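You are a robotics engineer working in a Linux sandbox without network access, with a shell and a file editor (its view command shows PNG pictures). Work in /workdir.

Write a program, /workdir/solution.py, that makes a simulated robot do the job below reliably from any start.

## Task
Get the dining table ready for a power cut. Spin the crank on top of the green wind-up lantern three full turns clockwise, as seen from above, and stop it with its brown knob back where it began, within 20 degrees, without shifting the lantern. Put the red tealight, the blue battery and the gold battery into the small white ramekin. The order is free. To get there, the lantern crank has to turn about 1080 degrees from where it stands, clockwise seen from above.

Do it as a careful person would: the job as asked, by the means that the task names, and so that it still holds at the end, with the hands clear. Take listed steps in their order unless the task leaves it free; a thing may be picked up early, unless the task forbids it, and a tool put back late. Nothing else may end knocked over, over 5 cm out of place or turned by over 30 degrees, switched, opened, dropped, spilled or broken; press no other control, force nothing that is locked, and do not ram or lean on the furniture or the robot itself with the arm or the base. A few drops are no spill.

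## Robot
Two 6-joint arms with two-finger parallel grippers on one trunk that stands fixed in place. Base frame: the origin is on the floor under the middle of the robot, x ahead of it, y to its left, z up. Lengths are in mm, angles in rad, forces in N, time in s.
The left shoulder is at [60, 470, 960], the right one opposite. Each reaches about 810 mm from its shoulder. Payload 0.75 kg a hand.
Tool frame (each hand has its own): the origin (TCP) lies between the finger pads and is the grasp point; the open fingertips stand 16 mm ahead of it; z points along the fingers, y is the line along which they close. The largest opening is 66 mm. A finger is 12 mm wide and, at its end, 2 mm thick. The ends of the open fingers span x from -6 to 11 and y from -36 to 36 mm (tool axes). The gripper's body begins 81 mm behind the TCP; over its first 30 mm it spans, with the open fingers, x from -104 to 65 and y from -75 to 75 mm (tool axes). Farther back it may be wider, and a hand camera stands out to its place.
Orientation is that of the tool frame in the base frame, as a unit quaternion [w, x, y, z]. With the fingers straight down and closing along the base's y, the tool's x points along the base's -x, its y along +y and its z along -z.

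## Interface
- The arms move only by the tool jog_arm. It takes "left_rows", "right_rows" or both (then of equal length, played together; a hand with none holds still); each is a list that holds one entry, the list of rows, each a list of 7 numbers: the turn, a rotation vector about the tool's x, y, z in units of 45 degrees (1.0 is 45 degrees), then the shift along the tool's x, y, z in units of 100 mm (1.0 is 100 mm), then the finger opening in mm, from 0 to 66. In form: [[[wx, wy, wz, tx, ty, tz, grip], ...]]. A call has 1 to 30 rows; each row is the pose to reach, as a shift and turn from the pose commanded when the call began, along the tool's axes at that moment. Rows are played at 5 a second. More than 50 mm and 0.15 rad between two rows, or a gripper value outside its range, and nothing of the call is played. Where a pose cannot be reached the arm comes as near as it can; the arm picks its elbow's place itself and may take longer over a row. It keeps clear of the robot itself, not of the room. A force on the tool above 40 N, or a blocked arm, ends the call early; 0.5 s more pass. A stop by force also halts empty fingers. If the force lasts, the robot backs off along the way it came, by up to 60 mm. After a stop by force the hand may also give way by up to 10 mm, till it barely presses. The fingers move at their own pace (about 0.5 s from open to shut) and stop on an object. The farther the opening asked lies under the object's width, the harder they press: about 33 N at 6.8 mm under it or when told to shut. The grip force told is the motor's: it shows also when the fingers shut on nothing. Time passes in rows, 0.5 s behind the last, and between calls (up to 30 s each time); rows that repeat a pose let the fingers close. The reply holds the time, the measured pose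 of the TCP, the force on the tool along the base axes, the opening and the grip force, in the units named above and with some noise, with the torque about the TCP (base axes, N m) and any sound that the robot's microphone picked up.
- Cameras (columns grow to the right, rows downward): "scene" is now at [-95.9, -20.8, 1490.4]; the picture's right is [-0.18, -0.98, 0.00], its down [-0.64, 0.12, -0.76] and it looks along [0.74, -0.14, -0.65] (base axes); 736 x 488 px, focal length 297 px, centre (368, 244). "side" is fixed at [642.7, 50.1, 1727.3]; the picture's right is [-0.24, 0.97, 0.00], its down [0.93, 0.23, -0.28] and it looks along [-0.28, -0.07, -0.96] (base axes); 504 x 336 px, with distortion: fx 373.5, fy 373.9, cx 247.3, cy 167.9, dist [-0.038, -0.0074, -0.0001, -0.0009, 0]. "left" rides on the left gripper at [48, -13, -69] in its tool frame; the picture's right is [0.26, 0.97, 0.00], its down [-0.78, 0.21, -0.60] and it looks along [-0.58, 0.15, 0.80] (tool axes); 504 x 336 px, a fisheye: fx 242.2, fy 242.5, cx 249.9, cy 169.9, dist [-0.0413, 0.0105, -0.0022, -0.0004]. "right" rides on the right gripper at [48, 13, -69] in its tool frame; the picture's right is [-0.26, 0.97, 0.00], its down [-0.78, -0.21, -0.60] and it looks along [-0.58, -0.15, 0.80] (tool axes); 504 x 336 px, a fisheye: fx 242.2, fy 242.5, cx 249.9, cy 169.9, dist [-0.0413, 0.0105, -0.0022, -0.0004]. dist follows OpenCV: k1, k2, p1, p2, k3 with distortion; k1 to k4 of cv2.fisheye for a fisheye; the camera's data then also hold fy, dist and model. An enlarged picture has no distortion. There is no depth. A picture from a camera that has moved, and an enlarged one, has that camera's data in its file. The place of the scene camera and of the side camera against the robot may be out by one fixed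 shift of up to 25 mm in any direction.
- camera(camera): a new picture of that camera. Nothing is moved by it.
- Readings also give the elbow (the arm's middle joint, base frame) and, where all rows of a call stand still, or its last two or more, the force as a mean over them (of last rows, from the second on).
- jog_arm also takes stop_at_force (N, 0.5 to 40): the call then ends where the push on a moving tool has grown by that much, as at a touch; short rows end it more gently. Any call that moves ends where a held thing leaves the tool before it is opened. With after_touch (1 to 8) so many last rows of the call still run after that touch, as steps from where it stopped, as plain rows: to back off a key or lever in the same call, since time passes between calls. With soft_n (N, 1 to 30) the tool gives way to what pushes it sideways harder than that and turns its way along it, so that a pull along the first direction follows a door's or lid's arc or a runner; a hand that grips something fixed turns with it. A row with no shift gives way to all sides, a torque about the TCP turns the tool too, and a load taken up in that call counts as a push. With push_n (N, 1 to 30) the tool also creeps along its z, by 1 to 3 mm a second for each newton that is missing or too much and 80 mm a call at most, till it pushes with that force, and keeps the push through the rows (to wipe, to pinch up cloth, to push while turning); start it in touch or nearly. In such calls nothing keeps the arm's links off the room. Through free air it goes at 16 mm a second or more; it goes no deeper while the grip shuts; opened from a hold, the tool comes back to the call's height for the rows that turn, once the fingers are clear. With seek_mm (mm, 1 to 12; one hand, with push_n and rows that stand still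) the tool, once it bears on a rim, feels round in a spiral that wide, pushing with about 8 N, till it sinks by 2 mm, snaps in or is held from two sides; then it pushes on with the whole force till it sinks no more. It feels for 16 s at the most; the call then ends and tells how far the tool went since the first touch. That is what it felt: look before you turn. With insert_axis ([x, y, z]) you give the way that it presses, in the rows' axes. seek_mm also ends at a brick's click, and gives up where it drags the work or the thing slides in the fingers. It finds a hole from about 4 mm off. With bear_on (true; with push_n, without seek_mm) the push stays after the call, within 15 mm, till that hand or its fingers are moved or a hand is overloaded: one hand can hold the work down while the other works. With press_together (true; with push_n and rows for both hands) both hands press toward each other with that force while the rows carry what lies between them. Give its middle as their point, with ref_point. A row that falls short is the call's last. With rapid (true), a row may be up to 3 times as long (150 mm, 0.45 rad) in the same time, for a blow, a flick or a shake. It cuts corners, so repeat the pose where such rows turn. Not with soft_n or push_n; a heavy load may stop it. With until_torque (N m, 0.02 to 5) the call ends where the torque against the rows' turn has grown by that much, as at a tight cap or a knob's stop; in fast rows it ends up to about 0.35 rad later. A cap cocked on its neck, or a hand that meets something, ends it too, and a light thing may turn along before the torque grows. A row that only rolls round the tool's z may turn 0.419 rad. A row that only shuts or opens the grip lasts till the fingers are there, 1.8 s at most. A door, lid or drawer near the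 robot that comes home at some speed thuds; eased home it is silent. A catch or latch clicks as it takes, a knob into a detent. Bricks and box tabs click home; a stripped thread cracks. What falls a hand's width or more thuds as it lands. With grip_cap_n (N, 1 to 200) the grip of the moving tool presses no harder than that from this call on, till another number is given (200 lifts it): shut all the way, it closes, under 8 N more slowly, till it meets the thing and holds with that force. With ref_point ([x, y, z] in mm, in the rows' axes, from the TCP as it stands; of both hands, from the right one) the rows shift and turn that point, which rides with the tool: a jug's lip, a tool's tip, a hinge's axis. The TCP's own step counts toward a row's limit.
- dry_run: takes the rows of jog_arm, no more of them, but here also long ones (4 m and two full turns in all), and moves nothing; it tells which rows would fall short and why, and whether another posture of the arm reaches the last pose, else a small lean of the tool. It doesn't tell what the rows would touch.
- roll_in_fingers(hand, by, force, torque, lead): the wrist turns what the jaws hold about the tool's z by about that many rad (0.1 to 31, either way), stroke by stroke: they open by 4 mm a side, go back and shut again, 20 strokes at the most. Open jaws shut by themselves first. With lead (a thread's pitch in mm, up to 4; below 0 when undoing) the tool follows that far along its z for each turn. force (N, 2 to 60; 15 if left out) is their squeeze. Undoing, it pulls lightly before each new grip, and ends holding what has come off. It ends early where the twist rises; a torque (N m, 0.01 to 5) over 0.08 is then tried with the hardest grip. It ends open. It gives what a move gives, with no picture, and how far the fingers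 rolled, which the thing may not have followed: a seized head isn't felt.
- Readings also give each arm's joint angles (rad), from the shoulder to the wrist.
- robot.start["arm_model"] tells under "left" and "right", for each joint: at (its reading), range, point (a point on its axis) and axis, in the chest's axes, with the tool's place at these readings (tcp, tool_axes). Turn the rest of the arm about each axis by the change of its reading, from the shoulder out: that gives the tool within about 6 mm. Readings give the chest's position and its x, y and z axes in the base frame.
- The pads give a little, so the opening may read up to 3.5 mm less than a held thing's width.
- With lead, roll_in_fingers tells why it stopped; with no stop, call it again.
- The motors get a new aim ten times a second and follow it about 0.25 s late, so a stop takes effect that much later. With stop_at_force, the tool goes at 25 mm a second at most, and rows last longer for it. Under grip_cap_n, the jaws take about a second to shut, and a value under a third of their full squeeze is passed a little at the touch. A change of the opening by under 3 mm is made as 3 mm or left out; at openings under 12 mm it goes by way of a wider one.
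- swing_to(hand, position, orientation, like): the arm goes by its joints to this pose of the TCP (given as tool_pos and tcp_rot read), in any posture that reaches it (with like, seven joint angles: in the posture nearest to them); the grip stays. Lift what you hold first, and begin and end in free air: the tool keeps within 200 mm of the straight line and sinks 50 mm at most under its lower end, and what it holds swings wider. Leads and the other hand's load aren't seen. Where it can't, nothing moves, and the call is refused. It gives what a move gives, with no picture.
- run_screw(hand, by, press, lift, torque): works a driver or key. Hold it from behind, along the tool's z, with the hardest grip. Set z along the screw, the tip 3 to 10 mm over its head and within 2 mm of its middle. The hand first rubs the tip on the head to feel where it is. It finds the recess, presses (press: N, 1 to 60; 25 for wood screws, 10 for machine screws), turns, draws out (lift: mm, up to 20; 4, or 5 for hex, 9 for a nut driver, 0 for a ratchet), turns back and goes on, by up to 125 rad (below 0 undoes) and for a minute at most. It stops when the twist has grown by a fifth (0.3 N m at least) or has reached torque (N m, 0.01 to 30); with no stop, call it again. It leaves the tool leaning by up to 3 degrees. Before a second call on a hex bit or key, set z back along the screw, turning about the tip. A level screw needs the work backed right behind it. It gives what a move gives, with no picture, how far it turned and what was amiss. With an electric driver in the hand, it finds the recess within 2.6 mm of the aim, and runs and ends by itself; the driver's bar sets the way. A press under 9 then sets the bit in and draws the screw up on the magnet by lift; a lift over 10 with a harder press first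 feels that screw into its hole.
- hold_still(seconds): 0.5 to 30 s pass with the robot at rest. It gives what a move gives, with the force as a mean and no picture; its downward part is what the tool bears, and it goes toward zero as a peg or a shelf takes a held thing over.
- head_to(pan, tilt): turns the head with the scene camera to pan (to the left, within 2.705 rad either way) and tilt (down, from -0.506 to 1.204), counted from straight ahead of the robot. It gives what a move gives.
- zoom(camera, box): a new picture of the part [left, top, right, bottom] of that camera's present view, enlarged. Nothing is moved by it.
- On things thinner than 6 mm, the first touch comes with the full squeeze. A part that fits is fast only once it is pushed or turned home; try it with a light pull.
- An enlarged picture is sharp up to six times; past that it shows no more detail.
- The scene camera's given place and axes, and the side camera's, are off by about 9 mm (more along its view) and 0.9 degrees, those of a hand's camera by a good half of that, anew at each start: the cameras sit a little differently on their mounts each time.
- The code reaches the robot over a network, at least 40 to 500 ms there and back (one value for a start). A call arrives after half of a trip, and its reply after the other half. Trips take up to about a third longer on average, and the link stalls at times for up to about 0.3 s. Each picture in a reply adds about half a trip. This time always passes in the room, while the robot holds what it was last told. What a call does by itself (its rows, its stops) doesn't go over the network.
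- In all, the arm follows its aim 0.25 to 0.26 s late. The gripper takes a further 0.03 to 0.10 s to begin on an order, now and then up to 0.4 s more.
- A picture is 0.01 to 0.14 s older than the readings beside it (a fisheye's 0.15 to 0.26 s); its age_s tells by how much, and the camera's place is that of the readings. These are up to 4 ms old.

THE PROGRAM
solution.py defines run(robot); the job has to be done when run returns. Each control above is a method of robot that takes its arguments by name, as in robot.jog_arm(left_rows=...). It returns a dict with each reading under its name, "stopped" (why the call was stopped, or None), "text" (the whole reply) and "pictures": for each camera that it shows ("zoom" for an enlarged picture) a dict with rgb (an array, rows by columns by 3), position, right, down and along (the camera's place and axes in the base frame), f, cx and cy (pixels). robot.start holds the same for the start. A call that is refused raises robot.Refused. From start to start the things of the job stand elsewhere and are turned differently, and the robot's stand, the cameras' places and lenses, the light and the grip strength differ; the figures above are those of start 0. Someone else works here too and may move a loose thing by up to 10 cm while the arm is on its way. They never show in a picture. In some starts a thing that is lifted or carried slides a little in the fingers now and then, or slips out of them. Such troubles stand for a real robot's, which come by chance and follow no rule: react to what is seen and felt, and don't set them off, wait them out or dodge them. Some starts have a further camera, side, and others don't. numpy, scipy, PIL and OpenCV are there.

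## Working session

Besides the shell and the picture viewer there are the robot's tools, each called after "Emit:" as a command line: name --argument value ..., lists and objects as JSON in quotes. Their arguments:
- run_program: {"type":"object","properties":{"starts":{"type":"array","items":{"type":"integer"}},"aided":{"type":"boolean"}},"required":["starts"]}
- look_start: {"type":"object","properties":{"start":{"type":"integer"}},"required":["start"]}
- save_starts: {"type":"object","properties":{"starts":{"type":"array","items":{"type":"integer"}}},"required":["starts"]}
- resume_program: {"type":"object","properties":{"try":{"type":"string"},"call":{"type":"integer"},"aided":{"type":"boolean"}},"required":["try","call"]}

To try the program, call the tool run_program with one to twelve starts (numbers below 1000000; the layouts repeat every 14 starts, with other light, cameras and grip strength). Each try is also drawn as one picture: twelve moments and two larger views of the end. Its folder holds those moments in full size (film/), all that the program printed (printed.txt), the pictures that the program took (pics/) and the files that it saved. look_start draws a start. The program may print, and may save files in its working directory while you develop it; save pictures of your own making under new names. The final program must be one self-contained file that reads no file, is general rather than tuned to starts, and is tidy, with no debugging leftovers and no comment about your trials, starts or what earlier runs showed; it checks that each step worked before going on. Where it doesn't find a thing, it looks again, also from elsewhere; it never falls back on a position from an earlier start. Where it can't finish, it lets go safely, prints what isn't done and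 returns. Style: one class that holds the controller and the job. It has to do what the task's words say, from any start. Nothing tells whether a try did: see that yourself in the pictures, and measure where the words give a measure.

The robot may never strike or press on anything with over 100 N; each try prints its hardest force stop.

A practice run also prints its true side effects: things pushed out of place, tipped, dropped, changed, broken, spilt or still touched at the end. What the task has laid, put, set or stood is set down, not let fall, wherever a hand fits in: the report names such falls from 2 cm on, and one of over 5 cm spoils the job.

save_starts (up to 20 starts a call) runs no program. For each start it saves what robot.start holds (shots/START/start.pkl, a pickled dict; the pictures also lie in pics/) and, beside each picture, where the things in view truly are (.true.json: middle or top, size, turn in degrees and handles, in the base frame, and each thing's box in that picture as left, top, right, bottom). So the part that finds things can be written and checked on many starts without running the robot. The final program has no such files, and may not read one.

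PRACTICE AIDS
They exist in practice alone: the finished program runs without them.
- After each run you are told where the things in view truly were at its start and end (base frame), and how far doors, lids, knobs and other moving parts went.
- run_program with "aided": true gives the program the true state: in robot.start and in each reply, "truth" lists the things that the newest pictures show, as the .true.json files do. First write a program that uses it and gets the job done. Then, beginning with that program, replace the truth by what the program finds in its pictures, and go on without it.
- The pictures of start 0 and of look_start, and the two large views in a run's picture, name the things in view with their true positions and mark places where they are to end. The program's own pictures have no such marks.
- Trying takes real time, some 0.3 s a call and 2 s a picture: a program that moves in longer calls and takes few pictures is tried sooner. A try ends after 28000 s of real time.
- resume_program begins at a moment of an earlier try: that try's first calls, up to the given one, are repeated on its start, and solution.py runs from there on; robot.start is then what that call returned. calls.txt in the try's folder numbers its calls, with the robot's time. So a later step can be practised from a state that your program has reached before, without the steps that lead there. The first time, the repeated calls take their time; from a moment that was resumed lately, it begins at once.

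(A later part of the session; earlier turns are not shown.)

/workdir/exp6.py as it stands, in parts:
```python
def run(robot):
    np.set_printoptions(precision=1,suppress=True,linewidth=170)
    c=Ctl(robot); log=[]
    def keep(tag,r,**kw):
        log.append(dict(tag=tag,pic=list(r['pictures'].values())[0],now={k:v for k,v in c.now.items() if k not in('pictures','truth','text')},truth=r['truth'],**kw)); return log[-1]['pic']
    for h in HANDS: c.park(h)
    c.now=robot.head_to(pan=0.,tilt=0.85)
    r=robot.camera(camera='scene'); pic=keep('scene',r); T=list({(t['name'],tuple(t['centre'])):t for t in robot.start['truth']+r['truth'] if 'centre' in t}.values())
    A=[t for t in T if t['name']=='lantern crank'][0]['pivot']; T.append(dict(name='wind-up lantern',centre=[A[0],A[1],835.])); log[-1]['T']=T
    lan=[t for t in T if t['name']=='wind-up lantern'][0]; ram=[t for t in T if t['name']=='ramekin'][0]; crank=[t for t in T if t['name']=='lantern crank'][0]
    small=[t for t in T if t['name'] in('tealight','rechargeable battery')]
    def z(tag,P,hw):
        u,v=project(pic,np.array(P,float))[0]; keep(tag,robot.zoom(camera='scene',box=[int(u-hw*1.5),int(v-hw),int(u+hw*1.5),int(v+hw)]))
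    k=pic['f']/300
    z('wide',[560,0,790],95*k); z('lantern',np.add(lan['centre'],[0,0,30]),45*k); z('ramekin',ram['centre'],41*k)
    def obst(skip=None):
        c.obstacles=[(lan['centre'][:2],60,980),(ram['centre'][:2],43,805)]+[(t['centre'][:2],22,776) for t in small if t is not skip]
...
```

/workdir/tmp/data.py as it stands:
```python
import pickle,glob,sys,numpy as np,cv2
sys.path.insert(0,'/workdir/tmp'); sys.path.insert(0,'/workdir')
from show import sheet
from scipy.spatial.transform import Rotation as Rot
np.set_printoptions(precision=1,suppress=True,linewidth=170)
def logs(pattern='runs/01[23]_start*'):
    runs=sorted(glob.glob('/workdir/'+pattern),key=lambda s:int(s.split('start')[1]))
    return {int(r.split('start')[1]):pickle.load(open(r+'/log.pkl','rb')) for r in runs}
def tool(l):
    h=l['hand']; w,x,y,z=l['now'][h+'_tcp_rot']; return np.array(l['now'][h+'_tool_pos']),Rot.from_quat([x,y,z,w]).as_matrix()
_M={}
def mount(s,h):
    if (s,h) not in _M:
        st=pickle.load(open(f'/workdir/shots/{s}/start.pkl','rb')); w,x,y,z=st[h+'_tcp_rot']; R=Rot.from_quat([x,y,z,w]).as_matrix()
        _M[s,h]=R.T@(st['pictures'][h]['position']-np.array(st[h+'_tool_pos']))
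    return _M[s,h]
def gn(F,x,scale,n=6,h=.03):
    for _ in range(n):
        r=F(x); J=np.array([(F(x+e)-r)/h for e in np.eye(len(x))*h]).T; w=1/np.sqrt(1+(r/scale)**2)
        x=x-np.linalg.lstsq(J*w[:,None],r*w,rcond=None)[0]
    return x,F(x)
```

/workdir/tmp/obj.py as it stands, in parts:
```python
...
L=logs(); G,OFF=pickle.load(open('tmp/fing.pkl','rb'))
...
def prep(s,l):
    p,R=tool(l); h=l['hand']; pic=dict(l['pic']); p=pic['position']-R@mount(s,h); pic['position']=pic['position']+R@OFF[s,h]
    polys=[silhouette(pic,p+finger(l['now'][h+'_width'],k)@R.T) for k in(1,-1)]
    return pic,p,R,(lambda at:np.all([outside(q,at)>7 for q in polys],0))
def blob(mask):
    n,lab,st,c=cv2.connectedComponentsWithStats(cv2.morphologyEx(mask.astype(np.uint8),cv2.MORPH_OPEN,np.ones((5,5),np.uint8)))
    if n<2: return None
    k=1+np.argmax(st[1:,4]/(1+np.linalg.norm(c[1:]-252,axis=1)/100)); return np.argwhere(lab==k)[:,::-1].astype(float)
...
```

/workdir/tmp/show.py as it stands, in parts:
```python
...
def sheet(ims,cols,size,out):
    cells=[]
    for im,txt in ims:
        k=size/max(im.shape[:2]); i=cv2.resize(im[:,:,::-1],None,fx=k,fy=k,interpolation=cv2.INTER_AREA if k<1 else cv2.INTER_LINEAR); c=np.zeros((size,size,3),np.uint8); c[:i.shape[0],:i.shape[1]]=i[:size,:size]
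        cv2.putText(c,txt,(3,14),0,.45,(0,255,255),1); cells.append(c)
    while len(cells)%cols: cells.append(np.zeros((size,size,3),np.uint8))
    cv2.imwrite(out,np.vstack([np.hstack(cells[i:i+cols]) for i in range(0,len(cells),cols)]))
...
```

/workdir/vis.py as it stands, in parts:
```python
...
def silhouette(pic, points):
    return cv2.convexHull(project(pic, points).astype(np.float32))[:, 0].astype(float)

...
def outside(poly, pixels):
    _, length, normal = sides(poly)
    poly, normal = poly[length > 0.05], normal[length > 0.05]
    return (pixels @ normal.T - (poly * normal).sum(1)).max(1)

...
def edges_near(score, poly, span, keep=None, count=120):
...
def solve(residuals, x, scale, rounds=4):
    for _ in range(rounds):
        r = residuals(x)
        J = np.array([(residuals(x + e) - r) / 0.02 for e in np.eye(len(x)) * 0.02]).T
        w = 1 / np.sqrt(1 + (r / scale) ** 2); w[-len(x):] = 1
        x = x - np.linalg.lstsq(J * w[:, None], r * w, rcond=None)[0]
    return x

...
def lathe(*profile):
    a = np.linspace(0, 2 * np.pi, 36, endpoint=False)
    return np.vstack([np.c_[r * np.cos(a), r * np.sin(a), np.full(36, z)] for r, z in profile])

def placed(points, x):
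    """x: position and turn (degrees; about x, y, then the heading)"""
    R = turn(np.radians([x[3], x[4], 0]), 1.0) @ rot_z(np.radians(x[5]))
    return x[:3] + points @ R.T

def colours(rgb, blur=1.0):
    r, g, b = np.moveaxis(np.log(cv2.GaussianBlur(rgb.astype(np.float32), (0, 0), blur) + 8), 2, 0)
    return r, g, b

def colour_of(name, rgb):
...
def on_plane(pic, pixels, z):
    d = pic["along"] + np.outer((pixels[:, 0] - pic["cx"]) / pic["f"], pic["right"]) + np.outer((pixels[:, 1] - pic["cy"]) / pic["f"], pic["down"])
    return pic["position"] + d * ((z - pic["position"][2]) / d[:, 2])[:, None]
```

View /workdir/tmp/a.png

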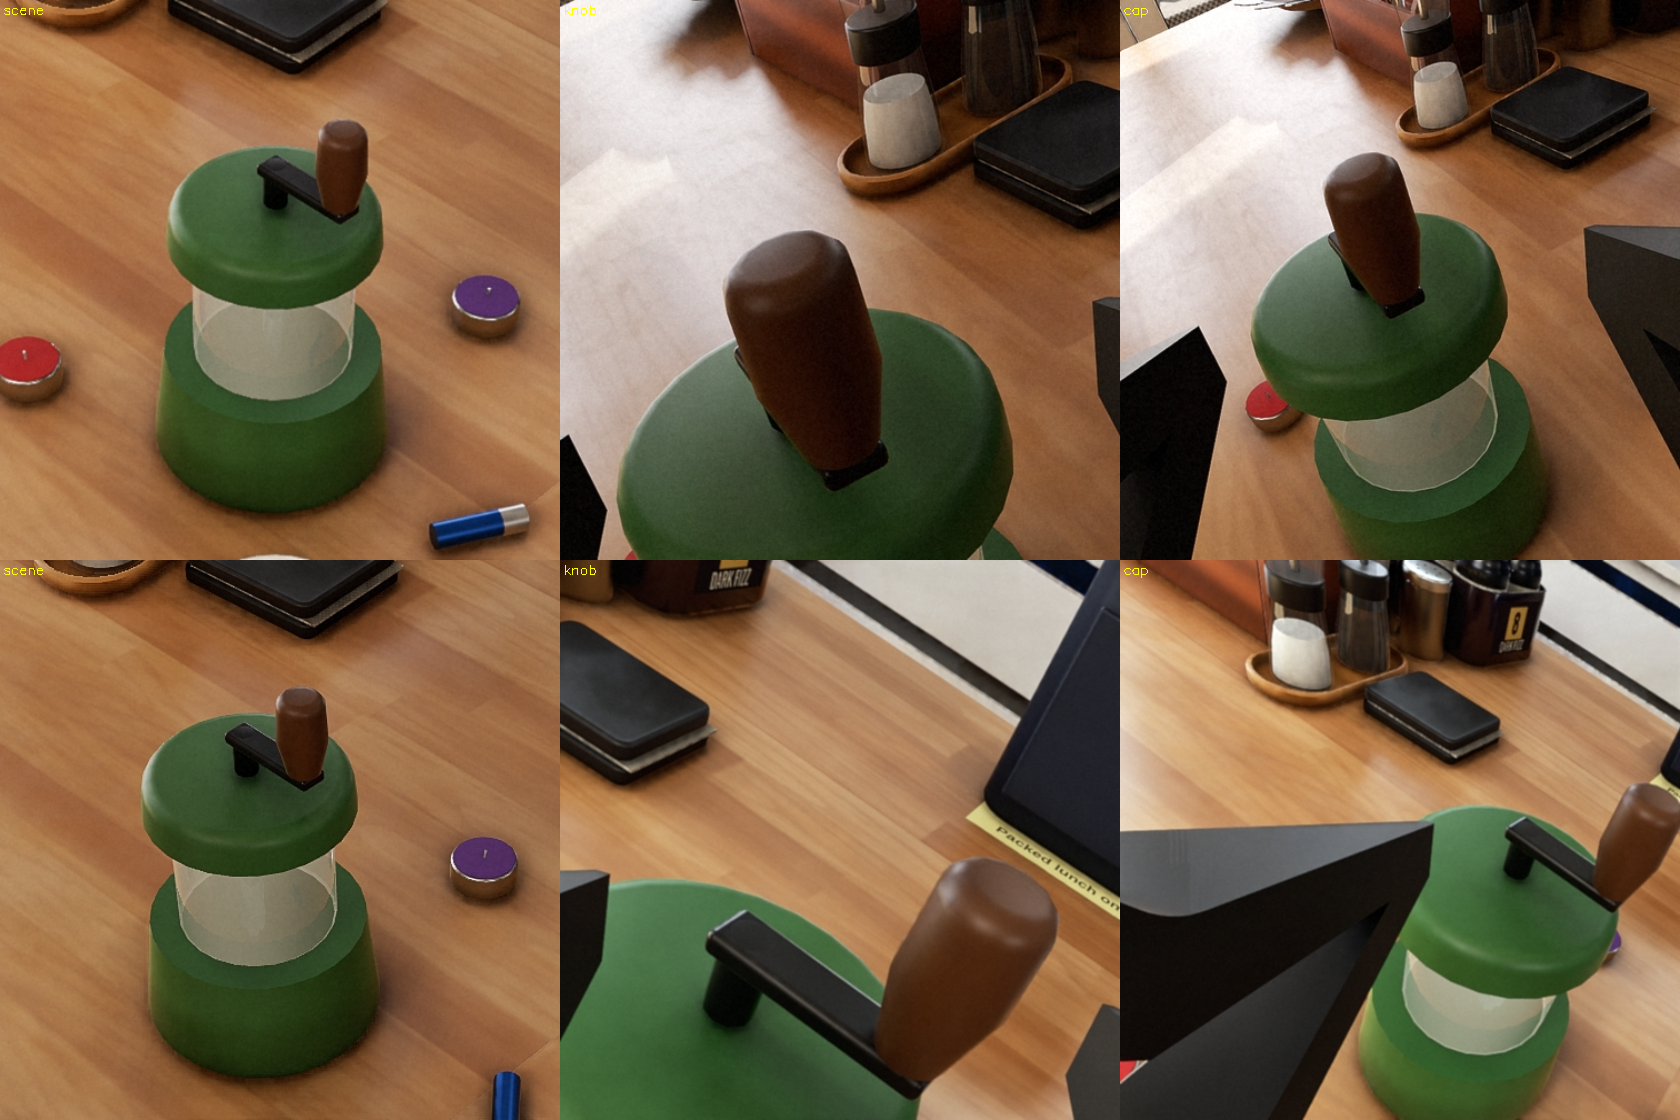

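```bash
cd /workdir && cat > tmp/lan.py <<'EOF'
import sys; sys.path.insert(0,'tmp')
from obj import *
def parts(g):
    return [lathe((g[0],-150),(g[1],g[2])), lathe((g[3],g[4]),(g[3],g[5]),(g[6],g[7]),(20,0)), lathe((g[8],21),(g[9],g[10]),(g[11],g[12]),(g[13],g[14]))+[40,0,0]]
g=np.array([61.5,56,-95,52,-28,-12,45,-5, 8,13,42,12,63,8,68.])
items=[]
for s in L:
    A=np.array([t for t in L[s][0]['T'] if t['name']=='lantern crank'][0]['pivot'])
    for l in L[s]:
        if l['tag']=='lantern': pic=l['pic']; keep=None
        elif l['tag']in('cap_z','knob_z'): pic,p,R,keep=prep(s,l)
        else: continue
        r,gg,b=colours(pic['rgb']); green=np.clip(gg-r,-.4,.25)
        knob=np.minimum(np.clip((r-gg-.05)*3,0,1),np.clip((np.percentile(r,70)-r)*1.6,0,1)).astype(np.float32)
        items.append(dict(s=s,tag=l['tag'],pic=pic,keep=keep,sc=[green,green,knob],x=np.r_[A,0,0,-135.],A=A,d=l.get('s'),h=l.get('hand')))
def collect(it,g,span,use=(0,1,2)):
    E=[]; P=[silhouette(it['pic'],placed(m,it['x'])) for m in parts(g)]
    for k in range(3):
        if k not in use: E.append(np.zeros((0,2))); continue
        keep=lambda at:(it['keep'](at) if it['keep'] else True)&((outside(P[k+1],at)>4) if k<2 else True)
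        at,b=edges_near(it['sc'][k],P[k],span,keep)
        E.append(at[b>max(.12,.3*np.percentile(b,75))] if len(b) else at)
    return E
def res(it,g,x,PP=None): return np.concatenate([outside(silhouette(it['pic'],placed(m,x)),e) for m,e in zip(PP or parts(g),it['E'])])
D=np.array([15,15,15,3,3,10])
def refit(it,spans,use=(0,1,2)):
    for span in spans:
        it['E']=collect(it,g,span,use); x0=np.r_[it['A'],0,0,-135.]; PP=parts(g)
        it['x']=solve(lambda x:np.r_[res(it,g,x,PP),(x-x0)/D*span/2],it['x'],span/4,3)
for n,it in enumerate(items):
    if it['tag']=='lantern':
        m=blob(colour_of('lantern',it['pic']['rgb'])[0]); allm=np.argwhere(colour_of('lantern',it['pic']['rgb'])[0])[:,::-1]
        it['A']=np.r_[on_plane(it['pic'],np.median(allm,0)[None],840)[0][:2],910]; it['x'][:3]=it['A']
        refit(it,(40,20,10,5))
    elif it['tag']=='cap_z': refit(it,(60,40,20,10,5))
for n,it in enumerate(items):
    if it['tag']=='knob_z': it['x']=items[n+1]['x'].copy(); refit(it,(20,10,5))
for rnd,span in enumerate((12,8,6,4,4,3)):
    H=np.zeros((len(g),len(g))); v=np.zeros(len(g)); rs=[]
    for it in items:
        refit(it,(span,)); r=res(it,g,it['x']); rs.append(r); w=1/np.sqrt(1+(r/span*4)**2)
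        Jg=np.array([(res(it,g+e,it['x'])-r)/.05 for e in np.eye(len(g))*.05]).T*w[:,None]
        Jx=np.array([(res(it,g,it['x']+e)-r)/.02 for e in np.eye(6)*.02]).T*w[:,None]
        K=np.linalg.inv(Jx.T@Jx+np.diag((span/2/D)**2)); S=Jg.T-Jg.T@Jx@K@Jx.T
        H+=S@Jg; v+=S@(r*w)
    g=g-np.linalg.solve(H+np.eye(len(g))*3,v); print(np.round(g,1).tolist(),np.median(abs(np.concatenate(rs))))
ims=[]
for it in items:
    refit(it,(3,))
    if it['s'] in (1,9,8):
        im=it['pic']['rgb'].copy()
        for m in parts(g): cv2.polylines(im,[(silhouette(it['pic'],placed(m,it['x']))*16).astype(np.int32)],True,(255,0,255),1,cv2.LINE_AA,4)
        if it['d']!=75: ims.append((im,str(it['s'])))
for s in L: print(s,[i['h'] for i in items if i['s']==s][1][0],' | '.join(str(i['x']-np.r_[i['A'],0,0,-135]) for i in items if i['s']==s and i['tag']=='cap_z'),'scene %.1f'%[i['x'][5] for i in items if i['s']==s][0])
sheet(ims,5,360,'tmp/a.png')
EOF
time python3 tmp/lan.py
```

```text
[60.7, 54.6, -92.5, 50.9, -25.2, -9.3, 46.6, -4.6, 7.9, 12.0, 41.0, 11.1, 63.3, 8.2, 67.4] 1.330628228407079
[60.6, 54.4, -92.2, 50.5, -24.1, -8.7, 47.4, -4.9, 7.8, 11.8, 40.1, 10.7, 63.8, 8.3, 66.9] 0.7063811526189738
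[60.8, 54.5, -92.2, 50.4, -23.2, -8.3, 48.0, -4.9, 7.6, 11.7, 40.0, 10.6, 64.2, 8.4, 66.8] 0.568889798370293
[61.0, 54.7, -92.2, 50.5, -22.7, -8.2, 48.3, -4.7, 7.6, 11.8, 40.0, 10.5, 64.6, 8.4, 66.9] 0.4765681628395697
[61.1, 54.8, -92.1, 50.6, -22.3, -8.3, 48.5, -4.5, 7.6, 11.8, 40.0, 10.5, 64.9, 8.4, 67.1] 0.46199314997181773
[61.2, 54.9, -92.1, 50.8, -22.1, -8.4, 48.7, -4.3, 7.6, 11.8, 40.1, 10.5, 65.1, 8.5, 67.2] 0.43125516669968533
1 r [-10.5   6.7  -5.5   0.   -0.1   1.1] | [-10.5   6.   -5.5   0.1   0.    1.1] | [-10.9   5.7  -4.4   0.   -0.    1.5] scene -134.8
2 r [-2.7 -2.4 -7.3  0.3  0.6 -0.3] | [-2.9 -2.7 -6.4  0.3  0.6 -0.4] | [  1.1   1.1 -16.4   0.2   1.9   0.8] scene -135.3
3 r [-1.2 19.2 11.9 -3.3 -4.7 36. ] | [-1.9 17.9  9.9 -3.4 -4.6 30.8] | [-2.1 16.6  8.7 -3.5 -4.6 26.8] scene -134.5
5 l [ 7.6  4.8  5.9 -0.6 -2.2  1. ] | [12.   1.4 -3.6  0.1 -1.  -0.6] | [ 9.9  1.6 -3.5  0.1 -1.3 -0.5] scene -135.3
6 r [-19.2   9.7  -9.1  -0.8   0.6  31.9] | [-19.2   8.1  -8.   -0.8   0.7  29.9] | [-18.5   7.   -7.7  -0.8   0.8  28.7] scene -135.3
7 l [-5.4 21.9 -8.9  2.3  7.2  9.7] | [  0.9  14.4 -11.3   0.3   4.8  29. ] | [-7.8 19.6  7.1 -2.1  2.1  3. ] scene -135.0
8 r [-17.4  19.1  -2.8   5.2   2.9  19.3] | [-17.6  17.9  -2.2   5.2   2.9  27.8] | [-18.2  16.6  -0.7   5.1   2.8  36.6] scene -135.6
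9 l [-18.4 -21.7  -2.    4.1  -2.   -5. ] | [-11.8 -13.2  -2.2   1.7   0.5  -3.6] | [-7.5 -5.9 -0.1 -0.5  1.9 14.4] scene -134.1
10 r [ 12.6 -17.2   0.9   0.9  -0.3  -2.4] | [ 12.  -16.    2.3   1.   -0.4  -2.5] | [ 11.4 -15.1   1.9   1.1  -0.3  -2.5] scene -134.2
11 r [-0.5 -2.6 -1.6 -0.7 -0.6  0.4] | [-0.3 -2.7 -1.6 -0.7 -0.6  0.3] | [-0.9 -2.8 -1.1 -0.8 -0.6  0.7] scene -134.9
12 r [-20.6  22.5  -6.8  -1.2   0.1  28.2] | [-20.3  20.5  -6.3  -1.3   0.1  37.8] | [-22.6  18.8  -1.9  -1.4  -0.5  43.7] scene -135.5
13 r [16.3 -8.7  7.8  1.4 -1.1 -2. ] | [15.2 -8.1  7.2  1.5 -1.  -2.5] | [14.3 -7.7  7.   1.5 -1.  -2.7] scene -134.6
real	0m16.584s
user	0m16.277s
sys	0m0.458s
```

View /workdir/tmp/a.png

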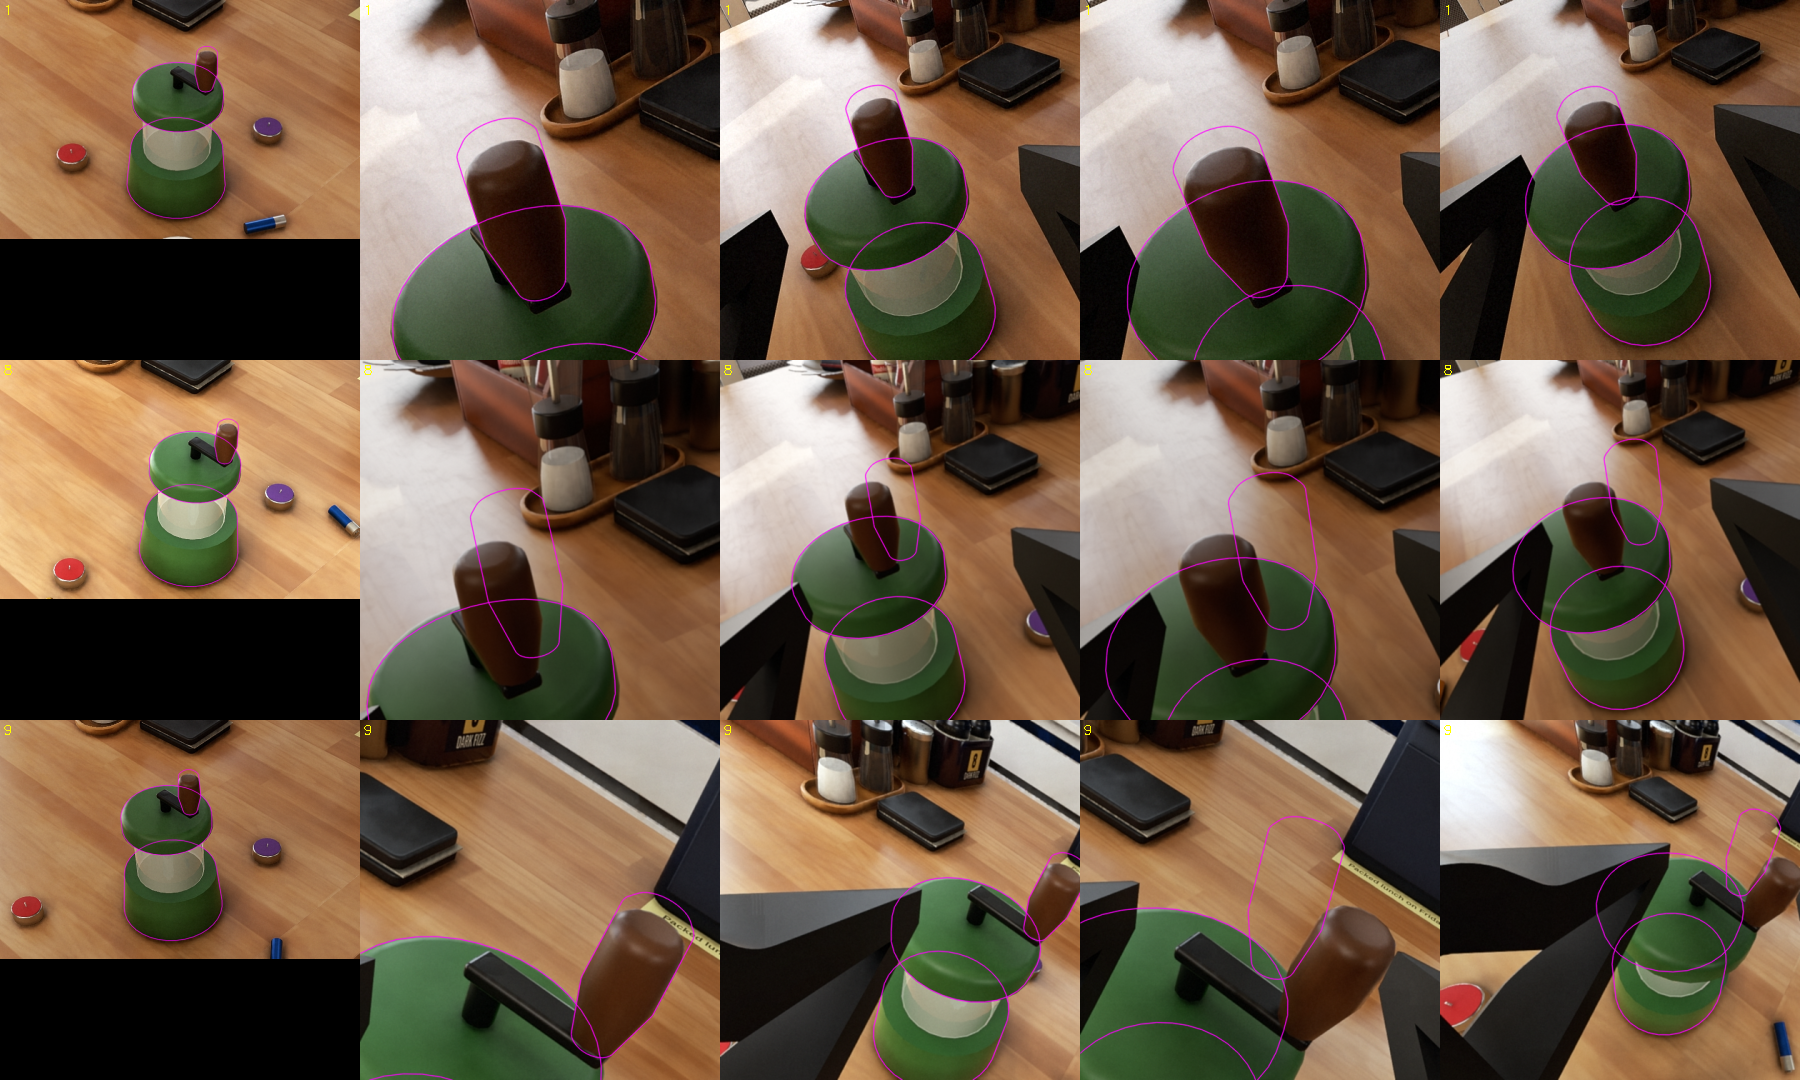

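```bash
cd /workdir && cat >> vis.py <<'EOF'

def fill(shape, polys):
    mask = np.zeros(shape[:2], np.uint8)
    for poly in polys:
        cv2.fillConvexPoly(mask, np.round(np.clip(poly, -1e4, 1e4)).astype(np.int32), 1)
    return mask > 0

def align(pic, evidence, mask, centre, slack):
    """shift of centre, square to the view, that lays mask on the evidence"""
    per_mm = pic["f"] / ((centre - pic["position"]) @ pic["along"])
    pad = int(slack * per_mm / 4) + 1
    small = lambda a: cv2.resize(a.astype(np.float32), None, fx=.25, fy=.25, interpolation=cv2.INTER_AREA)
    match = cv2.matchTemplate(np.pad(small(evidence), pad), small(mask), cv2.TM_CCORR)
    dv, du = (np.array(np.unravel_index(match.argmax(), match.shape)) - pad) * 4 / per_mm
    return du * pic["right"] + dv * pic["down"]
EOF
python3 - <<'EOF'
s=open('/workdir/tmp/lan.py').read()
s=s.replace("g=np.array([61.5,56,-95,52,-28,-12,45,-5, 8,13,42,12,63,8,68.])","g=np.array([61.2,55,-92,50.8,-22,-8.4,48.7,-4.3,7.6,11.8,40,11,57,7,61.])")
s=s.replace("knob=np.minimum(np.clip((r-gg-.05)*3,0,1),np.clip((np.percentile(r,70)-r)*1.6,0,1)).astype(np.float32)","knob=np.minimum(np.clip((r-gg)*3.3,0,1),np.clip((np.percentile(r,70)-r)*2.0,0,1)).astype(np.float32)")
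s=s.replace("    elif it['tag']=='cap_z': refit(it,(60,40,20,10,5))","""    elif it['tag']=='cap_z':
        pic=it['pic']; hid=~it['keep'](np.argwhere(np.ones((504,504)))[:,::-1]*1.).reshape(504,504) if pic['rgb'].shape[:2]==(504,504) else np.zeros(pic['rgb'].shape[:2],bool)
        ev=np.where(hid,0,np.where(colour_of('lantern',pic['rgb'])[0],1,-.7))
        for _ in range(2): it['x'][:3]+=align(pic,ev,fill(ev.shape,[silhouette(pic,placed(m,it['x'])) for m in parts(g)[:2]]),it['x'][:3],50)
        refit(it,(30,15,8,5),(0,1)); refit(it,(10,5))""")
s=s.replace("for rnd,span in enumerate((12,8,6,4,4,3))","for rnd,span in enumerate((14,10,8,6,4,4,3))")
open('/workdir/tmp/lan.py','w').write(s)
EOF
time python3 tmp/lan.py
```

```text
[61.0, 54.9, -91.3, 50.8, -21.6, -8.2, 48.8, -3.5, 7.5, 11.9, 40.5, 10.9, 58.4, 7.6, 62.1] 0.53974176745397
[61.4, 55.1, -91.2, 51.1, -21.5, -8.4, 49.1, -3.3, 7.6, 12.0, 40.5, 11.0, 58.8, 8.0, 62.3] 0.5040263933459173
[61.6, 55.3, -91.2, 51.3, -21.4, -8.8, 49.3, -3.1, 7.6, 12.0, 40.6, 11.0, 59.0, 8.2, 62.4] 0.4683317634777495
[61.7, 55.4, -91.3, 51.4, -21.4, -9.3, 49.4, -3.1, 7.6, 12.0, 40.6, 11.1, 59.0, 8.4, 62.4] 0.44082669105274874
[61.8, 55.5, -91.4, 51.5, -21.3, -9.7, 49.5, -3.2, 7.6, 12.0, 40.5, 11.1, 58.9, 8.6, 62.2] 0.41727465500068206
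[61.8, 55.5, -91.5, 51.5, -21.3, -10.1, 49.5, -3.3, 7.6, 12.0, 40.4, 11.1, 58.8, 8.7, 62.1] 0.44321744042061084
[61.8, 55.5, -91.6, 51.5, -21.3, -10.5, 49.5, -3.4, 7.6, 12.0, 40.2, 11.1, 58.7, 8.8, 61.9] 0.423125687061912
1 r [-8.5  8.  -8.1 -0.1  0.2  1.2] | [-8.8  7.1 -8.1  0.   0.2  1.2] | [-9.5  6.7 -7.   0.   0.1  1.3] scene -134.0
2 r [-0.8 -1.3 -9.7  0.1  0.9  0.1] | [-1.3 -1.6 -8.9  0.2  0.8 -0. ] | [-1.9 -1.2 -8.1  0.3  0.9  0. ] scene -134.4
3 r [ 1.1 20.8  9.  -3.5 -4.4  3.5] | [ 0.  19.3  7.3 -3.5 -4.4  3.4] | [-0.5 17.7  6.2 -3.7 -4.5  3.4] scene -133.4
5 l [ 9.5  4.1  3.6 -0.4 -2.   2.2] | [ 8.6  4.   2.9 -0.4 -1.9  2.6] | [ 7.7  3.4  2.4 -0.3 -1.9  2.2] scene -134.6
6 r [-17.3  11.2 -12.   -0.9   0.8   2.5] | [-17.5   9.4 -11.1  -0.9   0.9   2.1] | [-17.3   8.  -10.2  -0.9   0.9   2. ] scene -134.0
7 l [-18.9  16.7 -33.5   3.    2.7   6.1] | [  1.6  27.2 -16.8  -5.2   4.3   5.1] | [  0.7  25.3 -14.9  -5.4   4.2   4.4] scene -134.4
8 r [-15.3  20.7  -5.7   5.2   3.1   0.7] | [-15.8  19.4  -5.1   5.2   3.    0.8] | [-16.1  18.   -4.7   5.2   3.2   0.7] scene -134.8
9 l [-16.6 -22.7  -4.6   4.3  -1.9  -4.3] | [-16.6 -20.1  -4.2   4.4  -1.8  -3.9] | [-16.1 -18.5  -3.    4.3  -1.9  -4. ] scene -133.3
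10 r [ 15.  -16.2  -1.9   0.8  -0.1  -2.1] | [ 14.  -15.1  -0.5   1.   -0.2  -2.1] | [ 13.  -14.4  -0.5   1.   -0.2  -1.9] scene -133.1
11 r [ 1.4 -1.4 -4.1 -0.9 -0.4  0.6] | [ 1.3 -1.6 -4.1 -0.8 -0.4  0.6] | [ 0.7 -1.9 -3.9 -0.8 -0.4  0.6] scene -133.9
12 r [-18.5  23.8  -9.7  -1.3   0.2   3.7] | [-18.4  21.7  -9.3  -1.4   0.3   3.7] | [-18.5  20.3  -9.2  -1.4   0.4   3.4] scene -134.2
13 r [18.6 -7.4  5.2  1.2 -0.8 -1.6] | [17.1 -7.1  4.8  1.4 -0.8 -2.2] | [15.7 -6.6  4.6  1.3 -0.9 -2. ] scene -133.6
real	0m35.711s
user	0m39.611s
sys	0m1.058s
```

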